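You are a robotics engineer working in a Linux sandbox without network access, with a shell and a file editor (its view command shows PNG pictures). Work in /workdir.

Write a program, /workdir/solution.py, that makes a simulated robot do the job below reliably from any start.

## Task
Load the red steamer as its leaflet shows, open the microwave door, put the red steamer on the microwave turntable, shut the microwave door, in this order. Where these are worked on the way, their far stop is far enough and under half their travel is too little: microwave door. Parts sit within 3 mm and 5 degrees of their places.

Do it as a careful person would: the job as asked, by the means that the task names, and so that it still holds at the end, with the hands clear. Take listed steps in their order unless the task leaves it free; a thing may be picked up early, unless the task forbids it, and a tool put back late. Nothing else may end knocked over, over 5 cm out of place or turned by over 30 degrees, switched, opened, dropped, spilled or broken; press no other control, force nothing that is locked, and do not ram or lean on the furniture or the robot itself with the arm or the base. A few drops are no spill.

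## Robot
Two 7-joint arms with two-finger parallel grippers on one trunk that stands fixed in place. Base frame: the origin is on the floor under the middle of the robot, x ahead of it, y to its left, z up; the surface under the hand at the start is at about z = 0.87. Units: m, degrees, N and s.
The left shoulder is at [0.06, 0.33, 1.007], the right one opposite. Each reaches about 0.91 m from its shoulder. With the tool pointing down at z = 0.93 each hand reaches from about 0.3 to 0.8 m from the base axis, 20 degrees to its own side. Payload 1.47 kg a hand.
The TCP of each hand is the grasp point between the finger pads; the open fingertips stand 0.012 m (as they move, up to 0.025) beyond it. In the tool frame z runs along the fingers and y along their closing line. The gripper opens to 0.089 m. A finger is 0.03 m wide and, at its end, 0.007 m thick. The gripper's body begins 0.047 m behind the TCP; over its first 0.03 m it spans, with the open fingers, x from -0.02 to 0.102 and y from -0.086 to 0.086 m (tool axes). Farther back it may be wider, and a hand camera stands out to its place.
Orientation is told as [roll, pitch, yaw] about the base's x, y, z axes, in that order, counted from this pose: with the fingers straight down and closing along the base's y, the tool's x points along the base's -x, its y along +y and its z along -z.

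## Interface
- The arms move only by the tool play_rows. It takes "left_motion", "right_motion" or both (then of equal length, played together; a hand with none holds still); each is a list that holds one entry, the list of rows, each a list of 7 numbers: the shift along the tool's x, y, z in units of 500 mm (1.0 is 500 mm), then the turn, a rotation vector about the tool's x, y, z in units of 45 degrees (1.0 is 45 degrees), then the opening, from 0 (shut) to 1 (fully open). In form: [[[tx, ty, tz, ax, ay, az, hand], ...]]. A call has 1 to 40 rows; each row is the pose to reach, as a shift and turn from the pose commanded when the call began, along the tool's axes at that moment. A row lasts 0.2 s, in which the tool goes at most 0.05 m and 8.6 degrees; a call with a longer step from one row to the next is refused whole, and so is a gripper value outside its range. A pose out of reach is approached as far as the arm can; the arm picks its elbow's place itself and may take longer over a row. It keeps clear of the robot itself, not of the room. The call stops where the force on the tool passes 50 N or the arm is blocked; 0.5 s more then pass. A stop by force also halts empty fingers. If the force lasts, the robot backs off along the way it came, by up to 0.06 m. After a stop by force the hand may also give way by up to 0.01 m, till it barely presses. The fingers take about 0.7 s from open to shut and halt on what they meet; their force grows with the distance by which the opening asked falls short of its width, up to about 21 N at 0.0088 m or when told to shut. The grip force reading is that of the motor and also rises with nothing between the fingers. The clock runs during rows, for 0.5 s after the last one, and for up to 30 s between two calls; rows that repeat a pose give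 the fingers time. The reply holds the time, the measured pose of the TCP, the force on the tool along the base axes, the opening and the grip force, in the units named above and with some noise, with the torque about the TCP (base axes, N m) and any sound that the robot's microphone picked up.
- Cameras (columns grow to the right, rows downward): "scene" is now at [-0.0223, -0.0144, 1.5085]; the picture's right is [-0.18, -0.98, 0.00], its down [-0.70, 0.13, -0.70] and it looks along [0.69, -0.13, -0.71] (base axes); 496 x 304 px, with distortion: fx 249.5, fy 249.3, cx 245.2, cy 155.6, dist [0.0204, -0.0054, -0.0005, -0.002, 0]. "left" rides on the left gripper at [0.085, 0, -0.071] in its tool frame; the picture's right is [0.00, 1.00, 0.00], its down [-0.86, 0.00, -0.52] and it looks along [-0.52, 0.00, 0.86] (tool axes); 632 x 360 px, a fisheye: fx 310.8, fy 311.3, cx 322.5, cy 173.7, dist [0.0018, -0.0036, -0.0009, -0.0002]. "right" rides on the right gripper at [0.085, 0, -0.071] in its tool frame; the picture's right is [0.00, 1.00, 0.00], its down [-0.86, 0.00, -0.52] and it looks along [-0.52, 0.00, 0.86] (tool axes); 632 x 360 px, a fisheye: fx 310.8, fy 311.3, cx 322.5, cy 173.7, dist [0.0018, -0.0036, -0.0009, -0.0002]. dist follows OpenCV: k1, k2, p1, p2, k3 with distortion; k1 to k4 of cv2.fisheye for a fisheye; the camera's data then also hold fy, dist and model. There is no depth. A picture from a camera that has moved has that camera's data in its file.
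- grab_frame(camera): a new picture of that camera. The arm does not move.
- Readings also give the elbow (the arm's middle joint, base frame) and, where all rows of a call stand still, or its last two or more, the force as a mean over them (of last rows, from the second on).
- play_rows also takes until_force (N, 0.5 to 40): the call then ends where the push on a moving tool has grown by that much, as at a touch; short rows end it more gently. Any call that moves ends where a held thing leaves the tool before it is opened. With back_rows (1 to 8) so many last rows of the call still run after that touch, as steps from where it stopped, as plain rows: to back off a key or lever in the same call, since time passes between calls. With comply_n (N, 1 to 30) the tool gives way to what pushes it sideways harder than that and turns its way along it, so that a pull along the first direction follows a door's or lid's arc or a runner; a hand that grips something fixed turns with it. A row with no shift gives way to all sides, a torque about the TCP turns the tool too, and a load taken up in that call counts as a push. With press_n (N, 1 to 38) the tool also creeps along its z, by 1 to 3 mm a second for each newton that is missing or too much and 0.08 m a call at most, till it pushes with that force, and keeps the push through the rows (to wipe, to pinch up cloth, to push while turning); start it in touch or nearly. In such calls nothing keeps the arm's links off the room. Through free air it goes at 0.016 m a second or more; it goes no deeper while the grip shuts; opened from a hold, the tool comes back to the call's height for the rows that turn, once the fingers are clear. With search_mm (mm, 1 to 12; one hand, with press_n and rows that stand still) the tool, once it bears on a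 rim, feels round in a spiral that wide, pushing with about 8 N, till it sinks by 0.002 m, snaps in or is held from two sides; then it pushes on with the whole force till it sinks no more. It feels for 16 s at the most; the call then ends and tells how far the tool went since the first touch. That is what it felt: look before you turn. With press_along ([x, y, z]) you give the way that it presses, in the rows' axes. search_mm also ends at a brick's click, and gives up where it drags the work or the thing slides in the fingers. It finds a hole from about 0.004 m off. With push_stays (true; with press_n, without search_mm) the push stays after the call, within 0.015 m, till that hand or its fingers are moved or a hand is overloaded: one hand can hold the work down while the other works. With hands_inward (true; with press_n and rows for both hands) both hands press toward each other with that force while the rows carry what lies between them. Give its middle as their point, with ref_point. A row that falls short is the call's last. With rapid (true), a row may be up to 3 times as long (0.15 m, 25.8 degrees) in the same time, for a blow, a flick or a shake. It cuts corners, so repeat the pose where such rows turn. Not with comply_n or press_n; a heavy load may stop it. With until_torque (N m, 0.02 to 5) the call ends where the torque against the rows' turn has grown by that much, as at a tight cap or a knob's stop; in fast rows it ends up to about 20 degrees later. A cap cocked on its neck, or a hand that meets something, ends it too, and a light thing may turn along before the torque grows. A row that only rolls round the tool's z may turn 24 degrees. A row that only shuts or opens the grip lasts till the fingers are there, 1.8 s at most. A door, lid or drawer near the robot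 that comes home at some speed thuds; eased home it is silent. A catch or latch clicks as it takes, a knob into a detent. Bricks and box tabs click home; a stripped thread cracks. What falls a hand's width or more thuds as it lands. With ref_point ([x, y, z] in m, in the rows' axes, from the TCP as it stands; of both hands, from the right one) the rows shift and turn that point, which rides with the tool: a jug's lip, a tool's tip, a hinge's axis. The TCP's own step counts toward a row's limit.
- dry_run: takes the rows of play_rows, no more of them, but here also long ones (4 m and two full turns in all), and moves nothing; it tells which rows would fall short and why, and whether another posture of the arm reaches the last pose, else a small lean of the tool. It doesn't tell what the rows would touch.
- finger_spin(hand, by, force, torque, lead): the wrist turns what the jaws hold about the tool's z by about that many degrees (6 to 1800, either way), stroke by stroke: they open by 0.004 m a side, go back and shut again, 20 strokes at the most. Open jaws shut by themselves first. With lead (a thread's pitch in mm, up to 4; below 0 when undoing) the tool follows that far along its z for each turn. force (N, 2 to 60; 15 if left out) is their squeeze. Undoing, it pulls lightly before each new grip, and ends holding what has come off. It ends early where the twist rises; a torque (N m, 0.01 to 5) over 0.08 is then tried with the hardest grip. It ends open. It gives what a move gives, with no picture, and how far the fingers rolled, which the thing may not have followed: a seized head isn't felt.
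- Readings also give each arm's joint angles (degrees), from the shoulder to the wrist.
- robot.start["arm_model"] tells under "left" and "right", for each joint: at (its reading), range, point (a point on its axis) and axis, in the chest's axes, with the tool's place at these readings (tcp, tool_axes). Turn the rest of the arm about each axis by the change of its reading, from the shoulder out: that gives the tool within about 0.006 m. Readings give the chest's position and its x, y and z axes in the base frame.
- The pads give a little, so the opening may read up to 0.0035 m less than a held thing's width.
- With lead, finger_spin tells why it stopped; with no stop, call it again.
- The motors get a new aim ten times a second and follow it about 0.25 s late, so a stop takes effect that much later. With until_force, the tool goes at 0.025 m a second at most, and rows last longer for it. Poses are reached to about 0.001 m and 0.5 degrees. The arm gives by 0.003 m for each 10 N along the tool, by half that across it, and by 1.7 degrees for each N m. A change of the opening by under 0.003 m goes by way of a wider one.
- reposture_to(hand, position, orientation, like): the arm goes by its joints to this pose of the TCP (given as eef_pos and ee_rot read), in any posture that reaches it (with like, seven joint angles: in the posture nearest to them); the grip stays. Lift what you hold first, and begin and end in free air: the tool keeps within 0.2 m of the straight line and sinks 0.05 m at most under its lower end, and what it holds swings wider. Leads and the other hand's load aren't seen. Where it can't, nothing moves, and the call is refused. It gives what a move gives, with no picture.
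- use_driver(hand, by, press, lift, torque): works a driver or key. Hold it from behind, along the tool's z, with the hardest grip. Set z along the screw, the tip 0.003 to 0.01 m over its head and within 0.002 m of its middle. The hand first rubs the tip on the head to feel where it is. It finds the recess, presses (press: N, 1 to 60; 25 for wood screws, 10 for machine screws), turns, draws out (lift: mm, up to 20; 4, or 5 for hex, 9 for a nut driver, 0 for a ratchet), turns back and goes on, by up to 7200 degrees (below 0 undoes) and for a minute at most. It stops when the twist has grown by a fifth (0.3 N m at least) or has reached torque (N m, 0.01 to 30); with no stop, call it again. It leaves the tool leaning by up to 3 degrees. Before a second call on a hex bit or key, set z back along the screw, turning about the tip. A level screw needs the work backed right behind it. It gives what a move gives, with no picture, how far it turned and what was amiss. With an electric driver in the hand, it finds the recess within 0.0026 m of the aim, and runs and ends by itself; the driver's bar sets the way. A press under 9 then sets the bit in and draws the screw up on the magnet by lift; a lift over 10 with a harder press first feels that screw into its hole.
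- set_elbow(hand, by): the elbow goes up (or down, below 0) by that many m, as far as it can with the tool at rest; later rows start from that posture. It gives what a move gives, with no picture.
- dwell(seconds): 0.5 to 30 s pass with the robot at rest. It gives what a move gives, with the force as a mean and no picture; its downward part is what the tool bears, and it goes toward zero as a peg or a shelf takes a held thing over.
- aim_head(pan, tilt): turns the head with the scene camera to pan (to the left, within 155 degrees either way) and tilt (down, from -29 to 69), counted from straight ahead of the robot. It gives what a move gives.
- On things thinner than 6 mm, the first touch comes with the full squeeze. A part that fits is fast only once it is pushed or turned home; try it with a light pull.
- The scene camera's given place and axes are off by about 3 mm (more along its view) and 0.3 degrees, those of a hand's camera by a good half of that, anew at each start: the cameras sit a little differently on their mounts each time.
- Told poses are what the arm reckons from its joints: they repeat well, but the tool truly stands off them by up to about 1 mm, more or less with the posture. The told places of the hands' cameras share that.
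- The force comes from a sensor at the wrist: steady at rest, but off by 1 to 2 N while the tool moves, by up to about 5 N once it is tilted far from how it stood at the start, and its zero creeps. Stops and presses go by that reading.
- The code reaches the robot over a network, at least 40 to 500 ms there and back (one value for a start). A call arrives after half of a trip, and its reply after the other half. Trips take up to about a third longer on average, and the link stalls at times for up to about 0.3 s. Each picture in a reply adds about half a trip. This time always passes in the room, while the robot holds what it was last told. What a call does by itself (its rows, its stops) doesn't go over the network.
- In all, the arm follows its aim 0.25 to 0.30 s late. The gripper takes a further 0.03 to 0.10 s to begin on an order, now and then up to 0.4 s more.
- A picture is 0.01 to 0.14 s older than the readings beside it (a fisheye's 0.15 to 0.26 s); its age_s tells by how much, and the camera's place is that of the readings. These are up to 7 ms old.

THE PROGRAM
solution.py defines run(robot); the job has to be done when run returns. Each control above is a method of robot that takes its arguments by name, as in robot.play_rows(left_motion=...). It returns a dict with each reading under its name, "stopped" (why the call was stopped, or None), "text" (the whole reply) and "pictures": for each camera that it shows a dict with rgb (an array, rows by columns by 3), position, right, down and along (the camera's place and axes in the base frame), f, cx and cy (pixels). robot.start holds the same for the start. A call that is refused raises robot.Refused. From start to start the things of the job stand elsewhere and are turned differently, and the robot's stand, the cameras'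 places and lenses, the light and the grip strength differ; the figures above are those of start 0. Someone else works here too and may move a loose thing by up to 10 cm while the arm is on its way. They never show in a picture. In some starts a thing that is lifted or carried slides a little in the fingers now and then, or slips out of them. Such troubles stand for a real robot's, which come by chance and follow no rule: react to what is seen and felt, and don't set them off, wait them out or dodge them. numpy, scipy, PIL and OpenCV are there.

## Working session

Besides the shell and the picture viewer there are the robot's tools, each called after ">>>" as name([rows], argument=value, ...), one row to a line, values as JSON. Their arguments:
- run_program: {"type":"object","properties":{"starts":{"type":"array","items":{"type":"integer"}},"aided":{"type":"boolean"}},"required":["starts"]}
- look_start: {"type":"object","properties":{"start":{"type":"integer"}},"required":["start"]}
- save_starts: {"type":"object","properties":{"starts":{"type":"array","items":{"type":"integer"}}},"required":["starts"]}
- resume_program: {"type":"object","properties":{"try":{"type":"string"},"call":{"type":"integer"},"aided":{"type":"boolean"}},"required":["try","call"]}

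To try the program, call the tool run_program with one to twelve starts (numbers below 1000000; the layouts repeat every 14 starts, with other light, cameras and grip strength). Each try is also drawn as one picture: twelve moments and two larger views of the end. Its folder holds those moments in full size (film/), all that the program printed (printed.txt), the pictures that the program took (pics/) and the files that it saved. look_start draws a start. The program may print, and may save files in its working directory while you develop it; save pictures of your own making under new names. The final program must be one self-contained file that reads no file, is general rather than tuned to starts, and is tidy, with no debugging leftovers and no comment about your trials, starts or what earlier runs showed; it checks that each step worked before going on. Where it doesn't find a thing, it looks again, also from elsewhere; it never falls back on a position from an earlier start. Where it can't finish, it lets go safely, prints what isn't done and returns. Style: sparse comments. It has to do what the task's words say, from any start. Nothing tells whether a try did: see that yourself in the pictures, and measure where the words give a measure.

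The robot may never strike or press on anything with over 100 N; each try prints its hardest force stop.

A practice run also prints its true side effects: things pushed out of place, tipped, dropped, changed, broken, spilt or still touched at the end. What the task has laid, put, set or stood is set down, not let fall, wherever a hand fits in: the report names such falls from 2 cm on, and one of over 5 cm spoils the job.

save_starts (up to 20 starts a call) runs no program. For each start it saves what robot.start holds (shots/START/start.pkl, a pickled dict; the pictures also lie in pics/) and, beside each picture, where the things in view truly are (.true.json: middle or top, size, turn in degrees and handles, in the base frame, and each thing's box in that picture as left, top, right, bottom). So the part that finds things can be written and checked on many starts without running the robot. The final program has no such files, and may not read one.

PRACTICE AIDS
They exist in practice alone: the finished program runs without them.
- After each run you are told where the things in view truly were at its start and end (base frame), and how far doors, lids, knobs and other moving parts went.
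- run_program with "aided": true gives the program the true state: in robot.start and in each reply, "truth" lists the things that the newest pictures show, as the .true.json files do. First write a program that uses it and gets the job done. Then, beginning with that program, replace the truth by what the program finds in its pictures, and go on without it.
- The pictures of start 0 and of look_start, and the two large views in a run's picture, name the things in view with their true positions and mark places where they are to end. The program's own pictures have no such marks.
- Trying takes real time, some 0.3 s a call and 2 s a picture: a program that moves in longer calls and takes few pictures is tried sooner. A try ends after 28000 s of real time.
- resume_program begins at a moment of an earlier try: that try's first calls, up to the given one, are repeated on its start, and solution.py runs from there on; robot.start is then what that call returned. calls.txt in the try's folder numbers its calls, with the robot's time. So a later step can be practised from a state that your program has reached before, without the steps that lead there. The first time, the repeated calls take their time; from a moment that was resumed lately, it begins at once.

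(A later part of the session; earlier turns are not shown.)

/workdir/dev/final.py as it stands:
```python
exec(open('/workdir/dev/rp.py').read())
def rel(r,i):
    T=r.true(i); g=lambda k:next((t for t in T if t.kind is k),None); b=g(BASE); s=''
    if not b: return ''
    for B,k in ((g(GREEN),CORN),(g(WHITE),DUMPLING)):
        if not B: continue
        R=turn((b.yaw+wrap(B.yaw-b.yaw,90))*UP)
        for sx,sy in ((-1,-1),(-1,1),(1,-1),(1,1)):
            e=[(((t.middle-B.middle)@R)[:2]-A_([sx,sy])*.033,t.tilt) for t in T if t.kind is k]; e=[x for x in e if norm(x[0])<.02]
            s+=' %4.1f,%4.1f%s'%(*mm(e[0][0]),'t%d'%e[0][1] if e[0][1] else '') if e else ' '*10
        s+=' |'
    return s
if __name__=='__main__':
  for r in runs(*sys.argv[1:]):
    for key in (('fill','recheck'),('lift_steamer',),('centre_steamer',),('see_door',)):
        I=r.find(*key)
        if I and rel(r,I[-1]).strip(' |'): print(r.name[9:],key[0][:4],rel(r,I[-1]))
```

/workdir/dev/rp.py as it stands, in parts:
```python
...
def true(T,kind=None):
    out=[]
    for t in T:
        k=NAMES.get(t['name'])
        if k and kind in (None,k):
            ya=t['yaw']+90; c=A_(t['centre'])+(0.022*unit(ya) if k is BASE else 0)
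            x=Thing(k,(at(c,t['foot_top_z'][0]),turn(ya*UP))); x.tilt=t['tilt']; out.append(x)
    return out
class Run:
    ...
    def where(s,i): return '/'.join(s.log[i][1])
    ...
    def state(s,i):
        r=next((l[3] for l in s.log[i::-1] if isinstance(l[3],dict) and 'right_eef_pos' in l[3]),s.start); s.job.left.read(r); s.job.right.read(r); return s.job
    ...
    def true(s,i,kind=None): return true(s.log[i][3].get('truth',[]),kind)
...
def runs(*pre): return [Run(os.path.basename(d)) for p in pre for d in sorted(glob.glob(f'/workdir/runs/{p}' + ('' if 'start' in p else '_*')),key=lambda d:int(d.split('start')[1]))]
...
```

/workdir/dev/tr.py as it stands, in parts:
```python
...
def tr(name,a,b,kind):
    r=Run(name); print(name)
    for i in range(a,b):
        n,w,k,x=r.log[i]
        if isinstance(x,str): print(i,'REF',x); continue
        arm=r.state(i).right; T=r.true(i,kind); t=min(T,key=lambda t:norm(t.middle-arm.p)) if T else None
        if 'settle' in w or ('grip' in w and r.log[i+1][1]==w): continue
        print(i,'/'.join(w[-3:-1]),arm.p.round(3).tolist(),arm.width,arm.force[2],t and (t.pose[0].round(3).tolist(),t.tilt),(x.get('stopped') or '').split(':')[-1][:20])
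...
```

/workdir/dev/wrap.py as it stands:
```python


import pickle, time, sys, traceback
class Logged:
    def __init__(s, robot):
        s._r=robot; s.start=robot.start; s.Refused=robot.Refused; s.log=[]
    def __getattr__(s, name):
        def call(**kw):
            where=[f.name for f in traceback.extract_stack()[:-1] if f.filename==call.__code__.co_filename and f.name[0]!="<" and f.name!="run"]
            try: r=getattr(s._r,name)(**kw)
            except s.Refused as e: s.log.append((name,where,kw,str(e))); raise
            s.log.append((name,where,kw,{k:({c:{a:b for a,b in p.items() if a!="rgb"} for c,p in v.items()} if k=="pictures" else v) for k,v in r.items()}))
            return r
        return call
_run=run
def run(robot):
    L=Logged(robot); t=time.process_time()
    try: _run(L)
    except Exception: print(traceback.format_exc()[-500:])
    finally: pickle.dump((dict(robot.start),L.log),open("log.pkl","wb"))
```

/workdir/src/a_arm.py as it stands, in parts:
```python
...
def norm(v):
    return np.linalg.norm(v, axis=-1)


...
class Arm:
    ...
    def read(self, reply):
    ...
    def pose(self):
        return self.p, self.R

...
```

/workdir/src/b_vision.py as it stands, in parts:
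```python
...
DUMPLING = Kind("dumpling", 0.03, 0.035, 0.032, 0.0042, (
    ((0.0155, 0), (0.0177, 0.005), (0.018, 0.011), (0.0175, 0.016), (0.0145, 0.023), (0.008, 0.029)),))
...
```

View /workdir/runs/034_start127/film.png

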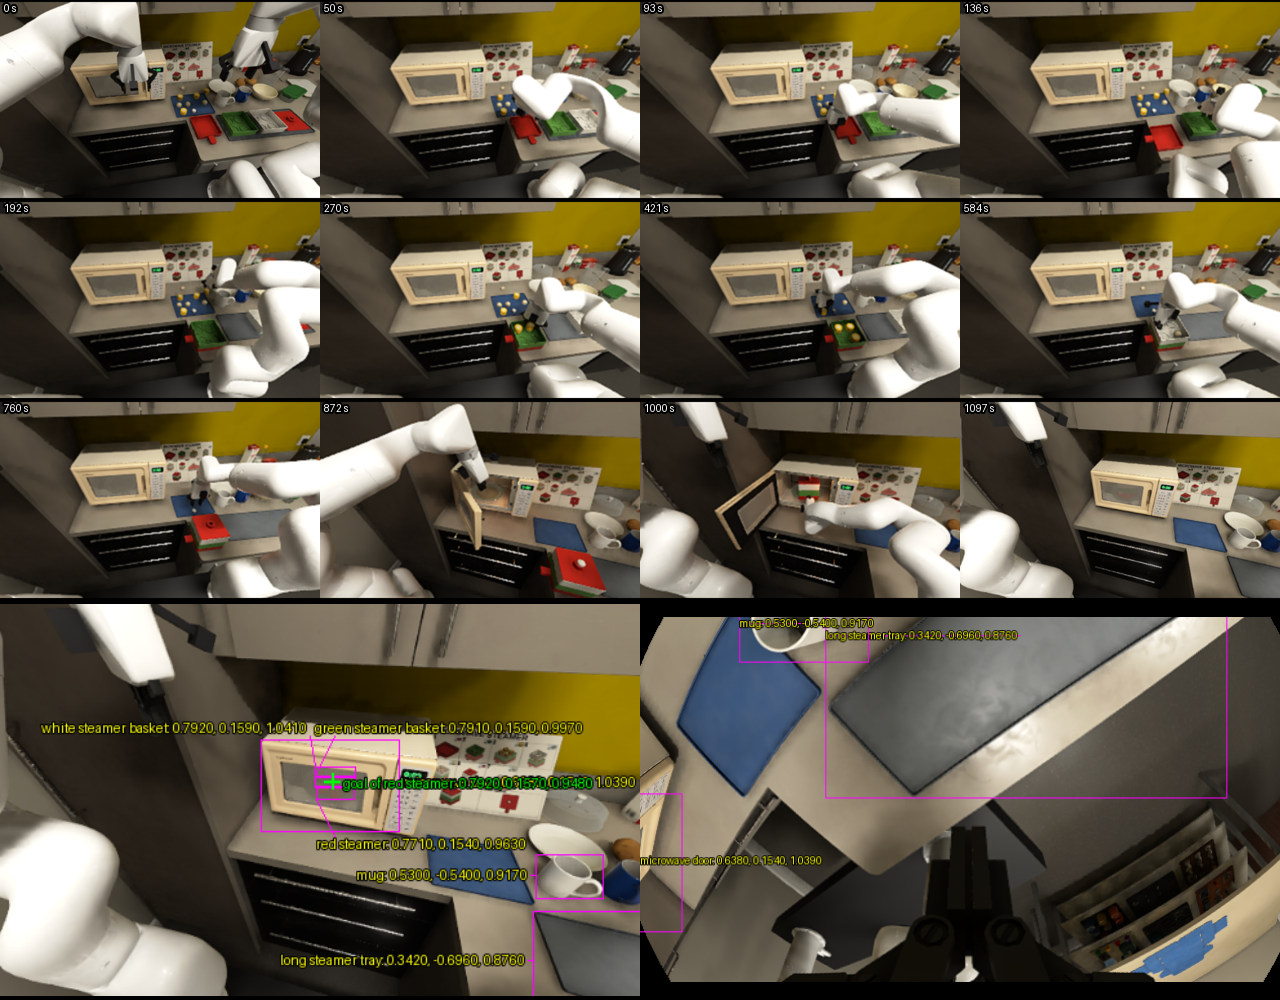

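```bash
cd /workdir && export OMP_NUM_THREADS=1 && cat dev/carry.py dev/tr.py; python3 dev/carry.py 034_start127; python3 dev/tr.py 034_start127 492 540
```

```text
__name__='x'; exec(open('/workdir/dev/final.py').read())
for r in runs(*sys.argv[1:]):
  I=[i for i in range(len(r.log)) if 'carry_in' in r.where(i) or 'centre_st' in r.where(i)]
  for i in I[8:]:
    n,w,k,x=r.log[i]; b=r.true(i,BASE)
    c=[t for t in x['truth'] if t['name']=='red steamer']
    print(i,'/'.join(w[-3:-1])[-14:].ljust(14),c and (c[0]['centre'],c[0]['tilt']),rel(r,i))
exec(open('/workdir/dev/rp.py').read())
def tr(name,a,b,kind):
    r=Run(name); print(name)
    for i in range(a,b):
        n,w,k,x=r.log[i]
        if isinstance(x,str): print(i,'REF',x); continue
        arm=r.state(i).right; T=r.true(i,kind); t=min(T,key=lambda t:norm(t.middle-arm.p)) if T else None
        if 'settle' in w or ('grip' in w and r.log[i+1][1]==w): continue
        print(i,'/'.join(w[-3:-1]),arm.p.round(3).tolist(),arm.width,arm.force[2],t and (t.pose[0].round(3).tolist(),t.tilt),(x.get('stopped') or '').split(':')[-1][:20])
def B(name,key='put_back'):
    r=Run(name); return next(i for i in range(len(r.log)) if key in r.where(i))
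if __name__=='__main__':
  for n,k in (('030_start112',CORN),('030_start115',CORN),('030_start124',PLUG)):
    i=B(n); tr(n,i-13,i+11,k)
500 t_steamer/grip ([0.297, -0.289, 0.885], 0)  -1.0, 0.0 -1.0, 0.0  0.0,-1.0 -1.0,-1.0 | -1.0, 0.0  0.0, 0.0 -1.0,-1.0 -1.0,-1.0 |
501 t_steamer/grip ([0.297, -0.289, 0.885], 0)  -1.0, 0.0 -1.0, 0.0  0.0,-1.0 -1.0,-1.0 | -1.0, 0.0  0.0, 0.0 -1.0,-1.0 -1.0,-1.0 |
502 t_steamer/move ([0.298, -0.289, 0.901], 1)  -1.0, 0.0t1 -1.0, 1.0t1 -0.0,-1.0t1 -1.0,-1.0t1 | -1.0, 1.0t1  0.0, 0.0t1 -1.0, 0.0t1 -2.0, 0.0t1 |
503 carry_in/move  ([0.297, -0.29, 0.97], 17)   5.0, 0.0t17  3.0, 0.0t17 -1.0,-1.0t17 -2.0,-1.0t17 |  5.0, 1.0t17  5.0,-1.0t17 -0.0, 0.0t17 -0.0,-1.0t17 |
504 carry_in/move  ([0.298, -0.295, 0.896], 7)   4.0, 0.0t7  2.0, 0.0t7 -0.0, 0.0t7 -1.0,-1.0t7 |  4.0, 1.0t7  4.0,-1.0t7  1.0,-1.0t7  2.0,-1.0t7 |
505 e_handle/touch ([0.298, -0.295, 0.885], 0)   3.0, 0.0  2.0, 0.0 -0.0,-1.0 -1.0,-2.0 |  3.0, 1.0  3.0,-1.0 -0.0, 0.0  1.0,-1.0 |
506 e_handle/touch ([0.298, -0.295, 0.885], 0)   3.0, 0.0  2.0, 0.0  1.0, 0.0 -1.0,-1.0 |  3.0, 1.0  3.0,-1.0  1.0,-1.0  1.0,-1.0 |
507 ve_handle/grip ([0.298, -0.295, 0.885], 0)   3.0, 0.0  2.0, 0.0  1.0, 0.0 -1.0,-1.0 |  3.0, 1.0  3.0,-1.0  1.0,-1.0  1.0,-1.0 |
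508 ve_handle/grip ([0.298, -0.295, 0.885], 0)   3.0, 0.0  2.0, 0.0  1.0, 0.0 -1.0,-1.0 |  3.0, 1.0  3.0,-1.0  1.0,-1.0  1.0,-1.0 |
509 ve_handle/move ([0.298, -0.295, 0.885], 0)   3.0, 0.0  2.0, 0.0  1.0, 0.0 -1.0,-1.0 |  3.0, 1.0  3.0,-1.0  1.0,-1.0  1.0,-1.0 |
514 look/travel    ([0.298, -0.295, 0.885], 0)   3.0, 0.0  2.0, 0.0  1.0, 0.0 -1.0,-1.0 |  3.0, 1.0  3.0,-1.0  1.0,-1.0  1.0,-1.0 |
515 look/grip      ([0.298, -0.295, 0.885], 0)   3.0, 0.0  2.0, 0.0  1.0, 0.0 -1.0,-1.0 |  3.0, 1.0  3.0,-1.0  1.0,-1.0  1.0,-1.0 |
516 recheck/look   ([0.298, -0.295, 0.885], 0)   3.0, 0.0  2.0, 0.0  1.0, 0.0 -1.0,-1.0 |  3.0, 1.0  3.0,-1.0  1.0,-1.0  1.0,-1.0 |
517 t_steamer/grip ([0.298, -0.295, 0.885], 0)   3.0, 0.0  2.0, 0.0  1.0, 0.0 -1.0,-1.0 |  3.0, 1.0  3.0,-1.0  1.0,-1.0  1.0,-1.0 |
518 t_steamer/grip ([0.298, -0.295, 0.885], 0)   3.0, 0.0  2.0, 0.0  1.0, 0.0 -1.0,-1.0 |  3.0, 1.0  3.0,-1.0  1.0,-1.0  1.0,-1.0 |
519 steamer/travel ([0.298, -0.295, 0.885], 0)   3.0, 0.0  2.0, 0.0  1.0, 0.0 -1.0,-1.0 |  3.0, 1.0  3.0,-1.0  1.0,-1.0  1.0,-1.0 |
520 steamer/travel ([0.298, -0.295, 0.885], 0)   3.0, 0.0  2.0, 0.0  1.0, 0.0 -1.0,-1.0 |  3.0, 1.0  3.0,-1.0  1.0,-1.0  1.0,-1.0 |
521 settle/move    ([0.298, -0.295, 0.885], 0)   3.0, 0.0  2.0, 0.0  1.0, 0.0 -1.0,-1.0 |  3.0, 1.0  3.0,-1.0  1.0,-1.0  1.0,-1.0 |
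522 settle/move    ([0.298, -0.295, 0.885], 0)   3.0, 0.0  2.0, 0.0  1.0, 0.0 -1.0,-1.0 |  3.0, 1.0  3.0,-1.0  1.0,-1.0  1.0,-1.0 |
523 _steamer/touch ([0.298, -0.295, 0.885], 0)   3.0, 0.0  2.0, 0.0  1.0, 0.0 -1.0,-1.0 |  3.0, 1.0  3.0,-1.0  1.0,-1.0  1.0,-1.0 |
524 t_steamer/grip ([0.298, -0.295, 0.885], 0)   3.0, 0.0  2.0, 0.0  1.0, 0.0 -0.0,-1.0 |  3.0, 1.0  3.0,-1.0  1.0,-1.0  1.0,-1.0 |
525 t_steamer/grip ([0.298, -0.295, 0.885], 0)   3.0, 0.0  2.0, 0.0  1.0, 0.0 -0.0,-1.0 |  3.0, 1.0  3.0,-1.0  1.0,-1.0  1.0,-1.0 |
526 t_steamer/move ([0.297, -0.295, 0.903], 1)   3.0,-1.0t1  1.0,-1.0t1  1.0,-1.0t1 -1.0,-1.0t1 |  4.0, 1.0t1  3.0,-1.0t1  1.0, 0.0t1  1.0, 0.0t1 |
527 carry_in/move  ([0.296, -0.295, 0.989], 1)   3.0, 0.0t1  2.0, 0.0t1  1.0,-1.0t1 -0.0,-1.0t1 |  4.0, 1.0t1  4.0,-1.0t1  1.0,-1.0t1  2.0,-1.0t1 |
528 carry_in/move  ([0.515, 0.088, 0.99], 1)   2.9,-0.7t1  1.9,-0.5t1  0.7,-1.2t1 -0.3,-1.0t1 |  3.4, 1.2t1  2.9,-0.8t1  1.0,-0.2t1  1.7,-1.4t1 |
529 carry_in/move  ([0.633, 0.116, 0.993], 1)   2.9,-0.7t1  1.0,-0.3t1  0.7,-1.2t1 -1.2,-0.7t1 |  3.4, 1.2t1  3.9,-1.0t1  1.0,-0.2t1  1.9,-0.5t1 |
530 carry_in/move  ([0.715, 0.136, 0.98], 8)   4.2,-0.0t8  1.9,-0.5t8  0.7,-1.2t8 -0.3,-1.0t8 |  3.4, 1.2t8  3.9,-1.0t8  1.0,-0.2t8  0.7,-1.2t8 |
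531 e_handle/touch ([0.715, 0.136, 0.973], 7)   4.2,-0.0t7  2.2, 0.5t7  1.0,-0.2t7 -0.3,-1.0t7 |  4.4, 1.0t7  3.9,-1.0t7  1.0,-0.2t7  1.9,-0.5t7 |
532 e_handle/touch ([0.715, 0.136, 0.973], 6)   4.2,-0.0t7  2.2, 0.5t7  1.0,-0.2t7 -0.3,-1.0t7 |  4.4, 1.0t7  3.9,-1.0t7  1.0,-0.2t7  1.9,-0.5t7 |
533 ve_handle/grip ([0.715, 0.137, 0.973], 7)   4.2,-0.0t7  2.2, 0.5t7  1.0,-0.2t7 -0.3,-1.0t7 |  4.4, 1.0t7  3.9,-1.0t7  1.0,-0.2t7  1.9,-0.5t7 |
534 ve_handle/grip ([0.715, 0.137, 0.973], 7)   4.2,-0.0t7  2.2, 0.5t7  1.0,-0.2t7 -0.3,-1.0t7 |  4.4, 1.0t7  3.9,-1.0t7  1.0,-0.2t7  1.9,-0.5t7 |
535 ve_handle/move ([0.715, 0.137, 0.973], 7)   4.2,-0.0t7  2.2, 0.5t7  1.0,-0.2t7 -0.3,-1.0t7 |  4.4, 1.0t7  3.9,-1.0t7  1.0,-0.2t7  1.9,-0.5t7 |
536 e_steamer/grip ([0.715, 0.137, 0.973], 7)   4.2,-0.0t7  2.2, 0.5t7  1.0,-0.2t7 -0.3,-1.0t7 |  4.4, 1.0t7  3.9,-1.0t7  1.0,-0.2t7  1.9,-0.5t7 |
537 e_steamer/grip ([0.715, 0.137, 0.973], 7)   4.2,-0.0t7  2.2, 0.5t7  1.0,-0.2t7 -0.3,-1.0t7 |  4.4, 1.0t7  3.9,-1.0t7  1.0,-0.2t7  1.9,-0.5t7 |
538 e_steamer/move ([0.715, 0.137, 0.973], 7)   4.2,-0.0t7  2.2, 0.5t7  1.0,-0.2t7 -0.3,-1.0t7 |  4.4, 1.0t7  3.9,-1.0t7  1.0,-0.2t7  1.9,-0.5t7 |
539 e_steamer/move ([0.749, 0.147, 0.966], 2)   4.0, 0.7t2  1.6,-0.1t2  1.3,-0.6t2 -0.8,-0.4t2 |  4.0, 0.7t2  3.5,-0.5t2  1.6, 0.4t2  2.1,-1.1t2 |
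540 e_steamer/move ([0.754, 0.149, 0.966], 2)   3.2, 0.2t2  2.2, 0.5t2  0.7,-1.2t2 -0.5,-1.9t2 |  3.4, 1.2t2  3.9,-1.0t2  1.0,-0.2t2  1.7,-1.4t2 |
541 e_steamer/move ([0.768, 0.153, 0.963], 0)   2.8,-0.1  1.6,-0.1  0.1,-1.3 -1.1,-1.4 |  3.0, 0.9  3.3,-1.5  0.4,-0.4  0.9,-1.8 |
542 e_steamer/move ([0.771, 0.154, 0.963], 0)   3.8,-0.3  2.6,-0.3  1.1,-1.6 -0.1,-1.6 |  4.2, 1.7  3.5,-0.5  1.6, 0.4  2.1,-1.1 |
543 e_steamer/move ([0.771, 0.154, 0.963], 0)   3.8,-0.3  2.6,-0.3  1.1,-1.6 -0.1,-1.6 |  4.2, 1.7  3.5,-0.5  1.6, 0.4  2.1,-1.1 |
544 e_steamer/move ([0.771, 0.154, 0.963], 0)   3.8,-0.3  2.6,-0.3  1.1,-1.6 -0.1,-1.6 |  4.2, 1.7  3.5,-0.5  1.6, 0.4  2.1,-1.1 |
545 e_steamer/move ([0.771, 0.154, 0.963], 0)   3.8,-0.3  2.6,-0.3  1.1,-1.6 -0.1,-1.6 |  4.2, 1.7  3.5,-0.5  1.6, 0.4  2.1,-1.1 |
546 centre_steamer ([0.771, 0.154, 0.963], 0)   3.8,-0.3  2.6,-0.3  1.1,-1.6 -0.1,-1.6 |  4.2, 1.7  3.5,-0.5  1.6, 0.4  2.1,-1.1 |
030_start112
216 pick/grip [0.596, -0.421, 0.905] 0.0397 0.2 ([0.593, -0.423, 0.874], 0) 
217 put/move [0.596, -0.422, 0.975] 0.0397 -0.7 ([0.593, -0.424, 0.944], 0) 
218 put/travel [0.264, -0.344, 1.011] 0.0397 -0.6 ([0.261, -0.346, 0.98], 0) 
219 put/still_there [0.264, -0.344, 1.011] 0.0397 -0.6 ([0.261, -0.346, 0.98], 0) 
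220 put/move [0.264, -0.344, 1.011] 0.0397 -0.8 ([0.261, -0.346, 0.98], 1) 
221 put/move [0.264, -0.344, 0.997] 0.0397 -0.6 ([0.261, -0.346, 0.966], 0) 
224 lower/touch [0.264, -0.344, 0.95] 0.0397 -0.6 ([0.262, -0.346, 0.919], 0) 
225 lower/touch [0.265, -0.344, 0.934] 0.0397 0.4 ([0.262, -0.346, 0.904], 0)  the force on the to
226 lower/touch [0.264, -0.344, 0.934] 0.0397 7.3 ([0.262, -0.346, 0.904], 0) 
227 put/move [0.264, -0.344, 1.0] 0.0397 -0.9 ([0.261, -0.346, 0.969], 0) 
228 put/travel [0.597, -0.422, 0.98] 0.0397 -0.8 ([0.593, -0.424, 0.949], 0) 
229 put/move [0.596, -0.422, 0.98] 0.0397 -0.5 ([0.593, -0.423, 0.949], 1) 
230 put/move [0.596, -0.421, 0.964] 0.0397 -1.0 ([0.593, -0.423, 0.934], 0) 
233 lower/touch [0.596, -0.422, 0.918] 0.0397 -0.7 ([0.593, -0.424, 0.888], 0) 
234 lower/touch [0.596, -0.422, 0.905] 0.0397 0.6 ([0.592, -0.424, 0.874], 1)  the force on the to
235 lower/touch [0.596, -0.422, 0.905] 0.0397 0.6 ([0.593, -0.424, 0.874], 0)  the force on the to
236 let_go/grip [0.596, -0.422, 0.905] 0.0456 -0.16 ([0.593, -0.424, 0.874], 0) 
237 let_go/move [0.595, -0.422, 0.964] 0.0456 -0.3 ([0.593, -0.424, 0.874], 0) 
030_start115
165 pick/grip [0.603, -0.19, 0.904] 0.0392 0.02 ([0.607, -0.187, 0.874], 0) 
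166 put/move [0.603, -0.191, 0.974] 0.0392 -0.7 ([0.607, -0.188, 0.944], 0) 
167 put/travel [0.324, -0.244, 1.011] 0.0392 -1.1 ([0.327, -0.248, 0.98], 0) 
168 put/still_there [0.324, -0.244, 1.011] 0.0392 -1.1 ([0.327, -0.248, 0.98], 0) 
169 put/move [0.325, -0.244, 1.012] 0.0392 -0.9 ([0.328, -0.248, 0.981], 0) 
170 put/move [0.324, -0.244, 0.997] 0.0392 -0.7 ([0.327, -0.248, 0.966], 1) 
173 lower/touch [0.324, -0.244, 0.95] 0.0392 -0.7 ([0.328, -0.247, 0.92], 0) 
174 lower/touch [0.324, -0.244, 0.938] 0.0392 -0.6 ([0.328, -0.247, 0.906], 3)  the force on the to
175 lower/touch [0.325, -0.244, 0.934] 0.0392 5.4 ([0.328, -0.247, 0.904], 1) 
176 put/move [0.324, -0.244, 1.0] 0.0392 -0.7 ([0.328, -0.248, 0.971], 0) 
177 put/travel [0.324, -0.244, 1.011] 0.0392 -0.9 ([0.328, -0.248, 0.981], 0) 
178 put/travel [0.604, -0.19, 0.979] 0.0392 -1.0 ([0.608, -0.188, 0.949], 0) 
179 put/move [0.604, -0.191, 0.98] 0.0392 -0.7 ([0.608, -0.188, 0.95], 0) 
180 put/move [0.603, -0.19, 0.965] 0.0392 -1.0 ([0.607, -0.188, 0.934], 0) 
183 lower/touch [0.604, -0.19, 0.918] 0.0392 -0.9 ([0.608, -0.188, 0.888], 0) 
184 lower/touch [0.604, -0.19, 0.904] 0.0392 0.2 ([0.609, -0.188, 0.874], 0)  the force on the to
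185 lower/touch [0.603, -0.19, 0.904] 0.0392 7.0 ([0.608, -0.188, 0.874], 0) 
186 let_go/grip [0.603, -0.19, 0.904] 0.0465 -0.21 ([0.608, -0.188, 0.874], 0) 
030_start124
83 pick/grip [0.415, -0.332, 0.901] 0.0256 -0.35 ([0.43, -0.336, 0.868], 90) 
84 put/move [0.414, -0.331, 0.971] 0.0256 -0.6 ([0.429, -0.335, 0.937], 90) 
85 put/travel [0.488, -0.132, 0.976] 0.0256 -0.2 ([0.503, -0.123, 0.947], 0) 
86 put/move [0.488, -0.133, 0.976] 0.0256 -0.2 ([0.503, -0.124, 0.947], 0) 
87 put/move [0.488, -0.132, 0.935] 0.0256 -0.1 ([0.504, -0.123, 0.907], 0) 
90 lower/touch [0.488, -0.133, 0.915] 0.0256 -0.1 ([0.503, -0.124, 0.886], 0) 
91 lower/touch [0.488, -0.132, 0.898] 0.0256 0.5 ([0.504, -0.123, 0.87], 0)  the force on the to
92 lower/touch [0.488, -0.132, 0.898] 0.0256 7.1 ([0.503, -0.123, 0.87], 0) 
93 put/move [0.488, -0.132, 0.965] 0.0256 -0.4 ([0.503, -0.124, 0.936], 0) 
94 put/travel [0.415, -0.332, 0.975] 0.0256 -0.5 ([0.43, -0.336, 0.942], 90) 
95 put/move [0.414, -0.332, 0.976] 0.0256 -0.4 ([0.43, -0.336, 0.942], 90) 
96 put/move [0.414, -0.332, 0.936] 0.0256 -0.3 ([0.429, -0.336, 0.902], 90) 
99 lower/touch [0.414, -0.332, 0.915] 0.0 -0.3 ([0.4, -0.294, 0.87], 90) 
100 lower/touch [0.415, -0.332, 0.899] 0.0 0.4 ([0.4, -0.294, 0.87], 90)  the force on the to
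101 lower/touch [0.415, -0.332, 0.899] 0.0 0.4 ([0.4, -0.294, 0.87], 90)  the force on the to
102 let_go/grip [0.415, -0.332, 0.901] 0.032 2.32 ([0.4, -0.294, 0.87], 90) 
103 let_go/move [0.384, -0.327, 0.951] 0.032 -0.2 ([0.4, -0.294, 0.87], 90) 
```

```bash
cd /workdir && export OMP_NUM_THREADS=1 && cat dev/rp.py dev/final.py dev/mk.py; cat > /tmp/a.py <<'E'
exec(open('/workdir/dev/rp.py').read())
r=Run('034_start127')
for i in list(range(499,510))+list(range(523,536)):
    n,w,k,x=r.log[i]
    print(i,'/'.join(w[-3:-1]),x['time_s'],x['right_eef_pos'],x['right_ee_rot'],x['right_width'],x['right_gripper_force'],x['right_force'],x['right_ft_torque'],x.get('stopped'), x['text'].partition('heard')[2][:40])
print(r.log[503][3]['text'])
E
python3 /tmp/a.py
```

```text
"""Run(name): logged calls + pictures with truth. R.replay(version) re-runs the program on the log."""
import sys,json,glob,time,traceback,pickle,os
sys.path.insert(0,'/workdir/dev'); from ld import tile,label
for f in ([os.environ['VER']] if 'VER' in os.environ else ['/workdir/src/a_arm.py','/workdir/src/b_vision.py','/workdir/src/c_task.py']): exec(compile(open(f).read(),f,'exec'))
np.set_printoptions(suppress=True,linewidth=190,precision=4); A_=np.array
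NAMES={'red steamer':BASE,'green steamer basket':GREEN,'white steamer basket':WHITE,'red steamer lid':LID,'corn piece':CORN,'dumpling':DUMPLING,'white vent plug':PLUG}
def mm(v): return (np.array(v)*1000).round(1)
def true(T,kind=None):
    out=[]
    for t in T:
        k=NAMES.get(t['name'])
        if k and kind in (None,k):
            ya=t['yaw']+90; c=A_(t['centre'])+(0.022*unit(ya) if k is BASE else 0)
            x=Thing(k,(at(c,t['foot_top_z'][0]),turn(ya*UP))); x.tilt=t['tilt']; out.append(x)
    return out
class Run:
    class Refused(Exception): pass
    def __init__(s,name):
        s.name=name; d=f'/workdir/runs/{name}'; s.start,s.log=pickle.load(open(d+'/log.pkl','rb')); s.i=0
        fs=sorted((f for f in glob.glob(d+'/pics/*.png') if '/000_' not in f),key=lambda f:int(f.split('/')[-1].split('_')[0]))
        s.pics=[i for i,l in enumerate(s.log) if isinstance(l[3],dict) and l[3].get('pictures')]; it=iter(fs); s.file={}
        for i in s.pics:
            for c in s.log[i][3]['pictures']: f=next(it); s.file[i,f[:-4].split('_')[-1]]=f
        s.pics=[i for i in s.pics if s.log[i][0]=='grab_frame']; s.job=Job(s)
        n=int(name.split('start')[1])%14; s.o=A_([t for t in json.load(open(f'/workdir/shots/{n}/pics/000_left.true.json'))['things'] if t['name']=='microwave door'][0]['pivot'])-[.634,.351,1.04]
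    def where(s,i): return '/'.join(s.log[i][1])
    def find(s,*keys): return [i for i in s.pics if all(k in s.where(i) for k in keys)]
    def picture(s,i):
        c=s.log[i][2]['camera']; return dict(s.log[i][3]['pictures'][c],rgb=cv2.imread(s.file[i,c])[...,::-1].copy())
    def state(s,i):
        r=next((l[3] for l in s.log[i::-1] if isinstance(l[3],dict) and 'right_eef_pos' in l[3]),s.start); s.job.left.read(r); s.job.right.read(r); return s.job
    def view(s,i): return s.state(i).view(s.log[i][2]['camera'],s.picture(i))
    def true(s,i,kind=None): return true(s.log[i][3].get('truth',[]),kind)
    def calibrate(s):
        I=[i for i in s.find('calibrate') if 'find' not in s.where(i)][-5:]; V=[s.view(i) for i in I]; t=surest(spot([BASE],V[2:3],V[2].mount[0],.2,.87,.2))[0]
        s.base=fit(edge_model(BASE),t.pose,V,(.005,.005,0),(0,0,3),(.008,.004,.002,.002),calibrate=True); s.V=V; return s
    def __getattr__(s,name):
        def call(**kw):
            n,w,k,r=s.log[s.i]; assert n==name,(s.i,n,name); s.i+=1
            if isinstance(r,str): raise s.Refused(r)
            if n=='grab_frame': s.last=s.i-1; return dict(r,pictures={k['camera']:s.picture(s.i-1)})
            return r
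        return call
def draw(v,model,pose,size=70,sc=2):
    X,n,_=model((v.mount[0]-pose[0])@pose[1]); uv=v.project(pose[0]+X@pose[1].T); c=uv.mean(0)
    M=np.array([[sc,0,size*sc-c[0]*sc],[0,sc,size*sc-c[1]*sc]]); im=cv2.warpAffine(np.nan_to_num(v.rgb,nan=60),M,(int(2*size*sc),)*2,flags=cv2.INTER_CUBIC)
    for u in (uv-c+size)*sc: cv2.circle(im,(int(round(u[0])),int(round(u[1]))),0,(0,255,255),-1)
    return im
def runs(*pre): return [Run(os.path.basename(d)) for p in pre for d in sorted(glob.glob(f'/workdir/runs/{p}' + ('' if 'start' in p else '_*')),key=lambda d:int(d.split('start')[1]))]
def err(r,i,t):
    T=r.true(i,t.kind)
    if not T: return None
    x=min(T,key=lambda x:norm(x.middle-t.middle)); return mm(t.middle-x.middle)
def trace(r,a,b,kind=None):
    for i in range(a,min(b,len(r.log))):
        n,w,k,x=r.log[i]
        if n=='grab_frame': print(i,'PIC','/'.join(w[-3:]),[(t.pose[0].round(3).tolist(),t.tilt) for t in r.true(i,kind)] if kind else ''); continue
        h=k.get('hand','left' if 'left_motion' in k else 'right')
        print(i,'/'.join(w[-3:-1]),x[h+'_eef_pos'],x[h+'_width'],x[h+'_force'],(x['stopped'] or '').split(':')[-1][:28],*[l for l in x['text'].split('\n') if 'heard' in l])
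def prep(r,measure=False):
    j=r.job; R=turn(-.95*UP); j.oven=(at(r.o,0)+[.634,.351,0]-R@HINGE,R); j.site=(at(r.o,0)+[.2997,-.313,.87],turn(-90*UP))
    if measure:
        r.calibrate(); V=[r.view(i) for i in r.find('measure_microwave')[-3:]]
        j.oven=fit(face_model(FACE), j.oven, V, (0.01, 0.01, 0), (0, 0, 2), (0.012, 0.006, 0.003, 0.002))[0]
    return j
exec(open('/workdir/dev/rp.py').read())
def rel(r,i):
    T=r.true(i); g=lambda k:next((t for t in T if t.kind is k),None); b=g(BASE); s=''
    if not b: return ''
    for B,k in ((g(GREEN),CORN),(g(WHITE),DUMPLING)):
        if not B: continue
        R=turn((b.yaw+wrap(B.yaw-b.yaw,90))*UP)
        for sx,sy in ((-1,-1),(-1,1),(1,-1),(1,1)):
            e=[(((t.middle-B.middle)@R)[:2]-A_([sx,sy])*.033,t.tilt) for t in T if t.kind is k]; e=[x for x in e if norm(x[0])<.02]
            s+=' %4.1f,%4.1f%s'%(*mm(e[0][0]),'t%d'%e[0][1] if e[0][1] else '') if e else ' '*10
        s+=' |'
    return s
if __name__=='__main__':
  for r in runs(*sys.argv[1:]):
    for key in (('fill','recheck'),('lift_steamer',),('centre_steamer',),('see_door',)):
        I=r.find(*key)
        if I and rel(r,I[-1]).strip(' |'): print(r.name[9:],key[0][:4],rel(r,I[-1]))
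"""mk.py RUN LOGIDX body.py -> dev/exp.py: restore(robot) rebuilds the job's state at that call"""
exec(open('/workdir/dev/rp.py').read())
r=Run(sys.argv[1]); I=int(sys.argv[2]); j=prep(r,True)
v=r.view(r.find('measure_edge')[-1]); j.look=lambda *a:v; j.measure_edge()
W=[]
for i in range(I,-1,-1):
    if isinstance(r.log[i][3],str): continue
    for t in r.true(i):
        same=[w for w in W if w.kind is t.kind]
        if len(same)<(4 if t.kind in (CORN,DUMPLING) else 1) and all(norm(w.middle-t.middle)>.02 for w in same) and norm(t.middle-r.state(i).right.p)>.05: W.append(t)
K={BASE:'BASE',GREEN:'GREEN',WHITE:'WHITE',LID:'LID',CORN:'CORN',DUMPLING:'DUMPLING',PLUG:'PLUG'}
L=lambda T:'['+', '.join(f'Thing({K[t.kind]},(np.array({t.pose[0].tolist()}),turn({t.yaw}*UP)))' for t in sorted(T,key=lambda t:t.pose[0][2]))+']'
on=[t for t in W if norm((t.middle-j.site[0])[:2])<.06]
open('/workdir/dev/exp.py','w').write(f'''

def restore(robot):
    j=Job(robot); j.oven=(np.array({j.oven[0].tolist()}),np.array({j.oven[1].tolist()})); j.site=(np.array({j.site[0].tolist()}),np.array({j.site[1].tolist()}))
    j.offsets['right'][:]={j.offsets['right'].tolist()}; j.stack={L(on)}; j.loose={L([t for t in W if t not in on])}
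    return j
'''+open(sys.argv[3]).read()+open('/workdir/dev/wrap.py').read()); print(j.site[0],heading(j.site[1][:,0]),[t.kind.name for t in on],len(W))
499 lift_steamer/touch 917.1 [0.2987, -0.2133, 0.8866] [-89.8, 0.0, -0.5] 0.0497 0.1 [-0.2, 1.3, -0.3] [0.04, 0.01, 0.04] None 
500 lift_steamer/grip 918.8 [0.2987, -0.2133, 0.8877] [-90.0, 0.0, -0.5] 0.0209 27.7 [-0.7, 1.9, 3.5] [-0.02, 0.0, 0.1] None 
501 lift_steamer/grip 920.0 [0.2987, -0.2133, 0.8877] [-90.0, 0.0, -0.5] 0.0209 28.2 [-0.5, 2.0, 3.3] [-0.04, 0.01, 0.06] None 
502 lift_steamer/move 923.0 [0.2996, -0.2138, 0.9052] [-89.6, 0.2, -0.4] 0.0209 27.9 [-0.1, 1.2, -7.9] [0.78, 0.01, 0.04] None 
503 carry_in/move 925.8 [0.2982, -0.2143, 0.9932] [-89.9, -0.3, -0.3] 0.0299 28.0 [-0.3, 1.2, -8.0] [0.86, 0.0, 0.06] None 
504 carry_in/move 928.6 [0.2988, -0.2139, 0.9074] [-90.2, 0.0, -0.3] 0.0245 27.4 [-0.7, 1.0, -5.5] [0.57, 0.08, 0.01] None 
505 leave_handle/touch 934.0 [0.2991, -0.2137, 0.8878] [-90.9, 0.0, -0.3] 0.0212 27.8 [-0.2, 0.8, -4.6] [0.43, -0.22, 0.02] stopped in row 23 (right hand): the force on the tool changed by as much as was asked; the commanded pose now lies on the row's line, as far along as the tool got 
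506 leave_handle/touch 935.3 [0.2986, -0.2139, 0.8879] [-90.8, 0.0, -0.1] 0.0209 28.4 [-0.3, 1.0, -4.5] [0.43, -0.22, 0.05] stopped in row 2 (right hand): the force on the tool changed by as much as was asked; the commanded pose now lies on the row's line, as far along as the tool got 
507 leave_handle/grip 936.5 [0.2986, -0.2139, 0.8881] [-90.3, 0.1, -0.2] 0.0245 0.1 [-0.1, 1.3, -0.5] [0.01, 0.01, 0.02] None 
508 leave_handle/grip 937.9 [0.2986, -0.2139, 0.888] [-90.3, 0.1, -0.2] 0.0324 0.1 [-0.3, 1.3, -0.3] [0.04, 0.01, 0.05] None 
509 leave_handle/move 941.3 [0.2987, -0.1596, 0.8873] [-90.3, 0.1, -0.2] 0.0324 0.1 [-0.3, 1.3, -0.2] [0.06, 0.0, 0.05] None 
523 lift_steamer/touch 969.5 [0.2983, -0.2211, 0.8868] [-89.8, 0.0, -0.5] 0.05 0.0 [-0.3, 1.7, -0.3] [0.04, 0.01, 0.06] None 
524 lift_steamer/grip 971.1 [0.2984, -0.221, 0.8878] [-89.9, -0.1, -0.5] 0.0209 27.7 [-0.7, 1.9, 3.4] [0.04, 0.0, 0.11] None 
525 lift_steamer/grip 972.3 [0.2984, -0.221, 0.8878] [-89.9, -0.1, -0.5] 0.0209 27.9 [-0.7, 2.1, 3.6] [0.04, 0.01, 0.11] None 
526 lift_steamer/move 975.3 [0.2975, -0.2209, 0.9062] [-90.0, 0.4, 0.0] 0.0209 27.8 [-0.2, 1.3, -8.3] [0.72, 0.01, 0.03] None 
527 carry_in/move 978.1 [0.297, -0.2214, 0.9928] [-90.1, -0.1, -0.5] 0.0209 27.4 [-0.3, 1.4, -7.9] [0.77, 0.0, 0.05] None 
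528 carry_in/move 986.3 [0.444, 0.07, 0.9928] [-90.5, 0.4, 103.9] 0.0212 28.0 [0.9, 0.8, -8.7] [-0.07, 0.49, 0.01] None 
529 carry_in/move 990.7 [0.5611, 0.0976, 0.9943] [-91.6, -0.2, 103.8] 0.0212 28.4 [1.3, 0.7, -9.1] [-0.07, 0.49, 0.04] None 
530 carry_in/move 994.8 [0.6442, 0.1173, 0.9925] [-83.2, -0.1, 103.8] 0.0212 27.7 [1.2, 0.7, -9.2] [-0.1, 0.56, 0.05] None 
531 leave_handle/touch 998.2 [0.6445, 0.118, 0.9843] [-84.4, -0.1, 103.7] 0.0212 28.5 [1.0, 1.1, -4.9] [0.02, 0.09, 0.02] stopped in row 14 (right hand): the force on the tool changed by as much as was asked; the commanded pose now lies on the row's line, as far along as the tool got 
532 leave_handle/touch 1000.1 [0.6446, 0.118, 0.9842] [-84.4, -0.1, 103.7] 0.0212 28.0 [1.3, 0.7, -2.2] [0.05, 0.11, 0.08] stopped in row 5 (right hand): the force on the tool changed by as much as was asked; the commanded pose now lies on the row's line, as far along as the tool got 
533 leave_handle/grip 1002.5 [0.6447, 0.1178, 0.9834] [-83.0, -0.1, 103.7] 0.0238 0.3 [0.9, 0.6, -1.1] [0.08, -0.18, 0.02] None 
534 leave_handle/grip 1003.9 [0.6447, 0.1179, 0.9834] [-83.0, -0.1, 103.7] 0.0317 0.0 [1.1, 0.6, -1.5] [0.09, -0.19, 0.05] None 
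535 leave_handle/move 1007.3 [0.5916, 0.1047, 0.9897] [-83.0, -0.1, 103.8] 0.0317 0.1 [1.1, 0.5, -1.6] [0.1, -0.19, 0.06] None 
time_s: 925.8
left_eef_pos: [0.2603, 0.3195, 1.3896]
left_ee_rot: [0.0, -0.2, 150.1]
left_force: [0.2, -0.3, -0.7]
left_ft_torque: [0.05, 0.03, 0.0]
left_width: 0.0
left_gripper_force: 23.0
left_joint angles: [4.4, -7.9, -0.9, 39.5, -0.3, 148.6, -26.7]
left_elbow: [0.072, 0.33, 1.304]
right_eef_pos: [0.2982, -0.2143, 0.9932]
right_ee_rot: [-89.9, -0.3, -0.3]
right_force: [-0.3, 1.2, -8.0]
right_ft_torque: [0.86, 0.0, 0.06]
right_width: 0.0299
right_gripper_force: 28.0
right_joint angles: [43.1, 18.0, 17.8, 121.4, -38.2, 127.5, -109.1]
right_elbow: [0.15, -0.2239, 1.27]
right joints allow a turn about the tool's z of: [290.0, -70.0]
chest position: [0.0, 0.0001, 1.007]
chest axes: [[1.0, 0.0, -0.0001], [0.0, 1.0, 0.0001], [0.0001, -0.0001, 1.0]]
head pan, tilt: [14.0, 39.9]
```

```bash
cd /workdir && export OMP_NUM_THREADS=1; cat > /tmp/a.py <<'E'
__name__='x'
exec(open('/workdir/dev/tr.py').read())
r=Run('034_start136')
for i in range(322,521):
    n,w,k,x=r.log[i]
    if isinstance(x,str): print(i,'REF',x); continue
    tag='/'.join(w[-3:-1])
    if tag in('pick/grip','put/move','put/travel','let_go/move') and r.log[i+1][1]!=w:
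        arm=r.state(i).right; T=r.true(i,DUMPLING); t=min(T,key=lambda t:norm(t.middle-arm.p)) if T else None
        print(i,tag,arm.p.round(3).tolist(),arm.width,x['right_gripper_force'],t and (t.pose[0].round(3).tolist(),t.tilt),(x.get('stopped') or '').split(':')[-1][:20])
for r in runs('030','034'):
    W=[r.log[i][3]['right_width'] for i in range(len(r.log)) if r.where(i).endswith(('carry_in/move/play','lift_steamer/move/play'))]
    F=[r.log[i][3]['right_force'][2] for i in range(len(r.log)) if r.where(i).endswith(('carry_in/move/play','lift_steamer/move/play','lift_steamer/touch/play'))]
    G=[r.log[i][3]['right_gripper_force'] for i in range(len(r.log)) if r.where(i).endswith(('carry_in/move/play',))]
    print(r.name,W,F,G[0])
E
python3 /tmp/a.py
```

```text
327 pick/grip [0.575, -0.352, 0.967] 0.0487 0.0 ([0.605, -0.367, 0.874], 0) 
336 pick/grip [0.608, -0.366, 0.904] 0.0317 0.1 ([0.605, -0.306, 0.874], 0) 
337 put/move [0.608, -0.366, 0.974] 0.0317 0.0 ([0.605, -0.306, 0.874], 0) 
338 put/travel [0.318, -0.295, 1.052] 0.0317 0.0 ([0.539, -0.34, 0.874], 0) 
341 put/move [0.318, -0.295, 1.038] 0.0317 0.1 ([0.539, -0.34, 0.874], 0) 
348 let_go/move [0.318, -0.295, 1.038] 0.0408 0.1 ([0.539, -0.34, 0.874], 0) 
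355 pick/grip [0.57, -0.308, 0.967] 0.0487 0.1 ([0.605, -0.306, 0.874], 0) 
363 pick/grip [0.602, -0.308, 0.903] 0.0324 1.3 ([0.605, -0.307, 0.874], 0) 
364 put/move [0.602, -0.308, 0.973] 0.0324 1.6 ([0.605, -0.307, 0.944], 0) 
366 put/travel [0.379, -0.235, 1.051] 0.0324 1.0 ([0.381, -0.232, 1.022], 0) 
369 put/move [0.379, -0.234, 1.036] 0.0324 1.1 ([0.381, -0.231, 1.007], 0) 
376 let_go/move [0.379, -0.235, 1.038] 0.0413 0.0 ([0.382, -0.232, 0.948], 0) 
383 pick/grip [0.57, -0.251, 0.967] 0.0487 0.1 ([0.605, -0.245, 0.874], 0) 
392 pick/grip [0.61, -0.245, 0.904] 0.0324 1.4 ([0.606, -0.246, 0.874], 0) 
394 put/move [0.609, -0.245, 0.974] 0.0319 0.1 ([0.604, -0.247, 0.874], 0) 
395 put/travel [0.318, -0.295, 1.052] 0.0319 0.1 ([0.382, -0.232, 0.948], 0) 
398 put/move [0.318, -0.296, 1.037] 0.0319 0.1 ([0.382, -0.232, 0.948], 0) 
405 let_go/move [0.318, -0.296, 1.038] 0.0408 0.1 ([0.382, -0.232, 0.948], 0) 
412 pick/grip [0.572, -0.194, 0.967] 0.0497 0.0 ([0.605, -0.184, 0.874], 0) 
421 pick/grip [0.61, -0.184, 0.904] 0.0324 1.1 ([0.605, -0.185, 0.874], 0) 
422 put/move [0.61, -0.185, 0.974] 0.0324 1.0 ([0.605, -0.185, 0.943], 1) 
423 put/travel [0.319, -0.295, 1.052] 0.0324 1.0 ([0.315, -0.298, 1.022], 1) 
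426 put/move [0.318, -0.295, 1.037] 0.0324 1.3 ([0.314, -0.299, 1.006], 1) 
432 let_go/move [0.319, -0.295, 1.038] 0.0413 0.0 ([0.315, -0.298, 0.948], 0) 
439 pick/grip [0.57, -0.255, 0.968] 0.0487 0.0 ([0.604, -0.247, 0.874], 0) 
446 pick/grip [0.601, -0.25, 0.904] 0.0324 1.5 ([0.604, -0.248, 0.874], 1) 
447 put/move [0.601, -0.25, 0.975] 0.0324 1.1 ([0.604, -0.248, 0.945], 1) 
449 put/travel [0.38, -0.295, 1.052] 0.0319 0.0 ([0.382, -0.232, 0.948], 0) 
452 put/move [0.379, -0.295, 1.036] 0.0319 0.1 ([0.382, -0.232, 0.948], 0) 
458 let_go/move [0.38, -0.296, 1.038] 0.0408 0.1 ([0.382, -0.232, 0.948], 0) 
466 pick/grip [0.502, -0.341, 0.967] 0.0497 0.1 ([0.539, -0.34, 0.874], 0) 
475 pick/grip [0.537, -0.341, 0.904] 0.0329 1.1 ([0.539, -0.341, 0.874], 0) 
476 put/move [0.537, -0.341, 0.974] 0.0329 2.3 ([0.539, -0.341, 0.944], 0) 
478 put/travel [0.379, -0.296, 1.052] 0.0329 1.7 ([0.38, -0.297, 1.022], 0) 
481 put/move [0.379, -0.296, 1.036] 0.0329 1.1 ([0.381, -0.297, 1.006], 0) 
488 let_go/move [0.379, -0.296, 1.038] 0.0408 0.0 ([0.381, -0.297, 0.948], 0) 
495 pick/grip [0.549, -0.267, 0.968] 0.0487 0.0 ([0.583, -0.262, 0.874], 0) 
504 pick/grip [0.589, -0.263, 0.903] 0.0324 1.2 ([0.583, -0.262, 0.874], 0) 
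505 put/move [0.588, -0.264, 0.974] 0.0324 0.8 ([0.582, -0.263, 0.944], 1) 
507 put/travel [0.32, -0.235, 1.052] 0.0324 1.3 ([0.317, -0.23, 1.021], 3) 
510 put/move [0.319, -0.235, 1.036] 0.0324 1.7 ([0.316, -0.231, 1.005], 4) 
517 let_go/move [0.319, -0.235, 1.038] 0.0413 0.2 ([0.316, -0.231, 0.948], 0) 
030_start112 [0.0208, 0.0208, 0.0211, 0.0211, 0.0211] [1.4, -6.4, -6.6, -8.7, -8.9, -8.5] 27.7
030_start113 [0.0209, 0.0211, 0.0211, 0.0211, 0.0211] [0.6, -6.9, -7.0, -7.8, -7.8, -9.0] 27.5
030_start114 [0.0209, 0.0209, 0.0211, 0.0211, 0.0211] [-0.3, -7.7, -8.0, -7.7, -8.1, -8.3] 27.8
030_start115 [0.0213, 0.0213, 0.0213, 0.0213, 0.0213] [0.5, -7.4, -7.1, -6.3, -7.0, -7.1] 27.1
030_start116 [0.0211, 0.0211, 0.0211, 0.0211, 0.0211] [0.3, -7.2, -7.2, -7.9, -7.1, -7.2] 20.1
030_start117 [0.0207, 0.0207, 0.0213, 0.0213, 0.0213] [-2.2, -9.9, -9.7, -9.0, -9.3, -9.1] 25.8
030_start118 [0.0208, 0.0208, 0.0212, 0.0216, 0.0212] [3.6, -3.9, -4.2, -5.3, -5.8, -6.1] 27.7
030_start120 [0.0213, 0.0213, 0.0213, 0.0213, 0.0213] [0.5, -7.1, -7.4, -7.0, -7.4, -7.7] 26.1
030_start121 [0.0213, 0.0213, 0.0213, 0.0213, 0.0213] [-2.0, -9.8, -9.9, -8.0, -8.6, -8.7] 24.8
030_start123 [0.0212, 0.0212, 0.0212, 0.0212, 0.0212] [-0.1, -8.0, -8.0, -7.7, -8.3, -8.2] 24.8
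030_start124 [0.0208, 0.0208, 0.0211, 0.0211, 0.0211] [0.7, -7.2, -7.1, -6.0, -7.1, -6.8] 27.3
030_start125 [0.0208, 0.0208, 0.0212, 0.0212, 0.0212] [0.1, -8.3, -8.1, -6.5, -6.7, -6.7] 28.0
034_start126 [0.0208, 0.0208, 0.0213, 0.0213, 0.0213] [-0.6, -8.8, -8.6, -6.6, -6.6, -6.4] 27.5
034_start127 [0.0209, 0.0299, 0.0245, 0.0209, 0.0209, 0.0212, 0.0212, 0.0212] [-0.3, -7.9, -8.0, -5.5, -0.3, -8.3, -7.9, -8.7, -9.1, -9.2] 28.0
034_start128 [0.0211, 0.0211, 0.0211, 0.0211, 0.0211] [-1.8, -9.2, -9.5, -4.9, -5.3, -5.1] 23.9
034_start129 [0.0209, 0.0209, 0.0212, 0.0212, 0.0212] [-0.4, -8.1, -8.0, -8.0, -8.2, -8.0] 27.9
034_start131 [0.0213, 0.0213, 0.0213, 0.0213, 0.0213] [0.2, -7.7, -7.3, -6.1, -7.5, -7.6] 27.6
034_start132 [0.0213, 0.0213, 0.0213, 0.0213, 0.0213] [1.8, -6.2, -6.0, -4.4, -5.0, -5.4] 22.8
034_start133 [0.0211, 0.0211, 0.0211, 0.0211, 0.0211] [-0.4, -8.2, -8.2, -8.2, -8.1, -8.3] 27.7
034_start134 [0.0211, 0.0211, 0.0211, 0.0211, 0.0211] [-1.8, -9.5, -9.6, -8.2, -8.2, -8.3] 26.3
034_start135 [0.0212, 0.0212, 0.0212, 0.0212, 0.0212] [0.0, -7.3, -7.2, -7.7, -7.4, -7.6] 27.4
034_start136 [0.0209, 0.0211, 0.0211, 0.0211, 0.0211] [-0.1, -7.7, -7.9, -8.2, -8.2, -8.2] 28.1
034_start138 [0.0206, 0.0206, 0.0213, 0.0213, 0.0213] [0.2, -7.5, -7.5, -7.5, -7.7, -7.8] 28.0
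034_start139 [0.0213, 0.0213, 0.0213, 0.0213, 0.0213] [0.0, -7.8, -7.7, -7.2, -6.8, -7.5] 27.9
```

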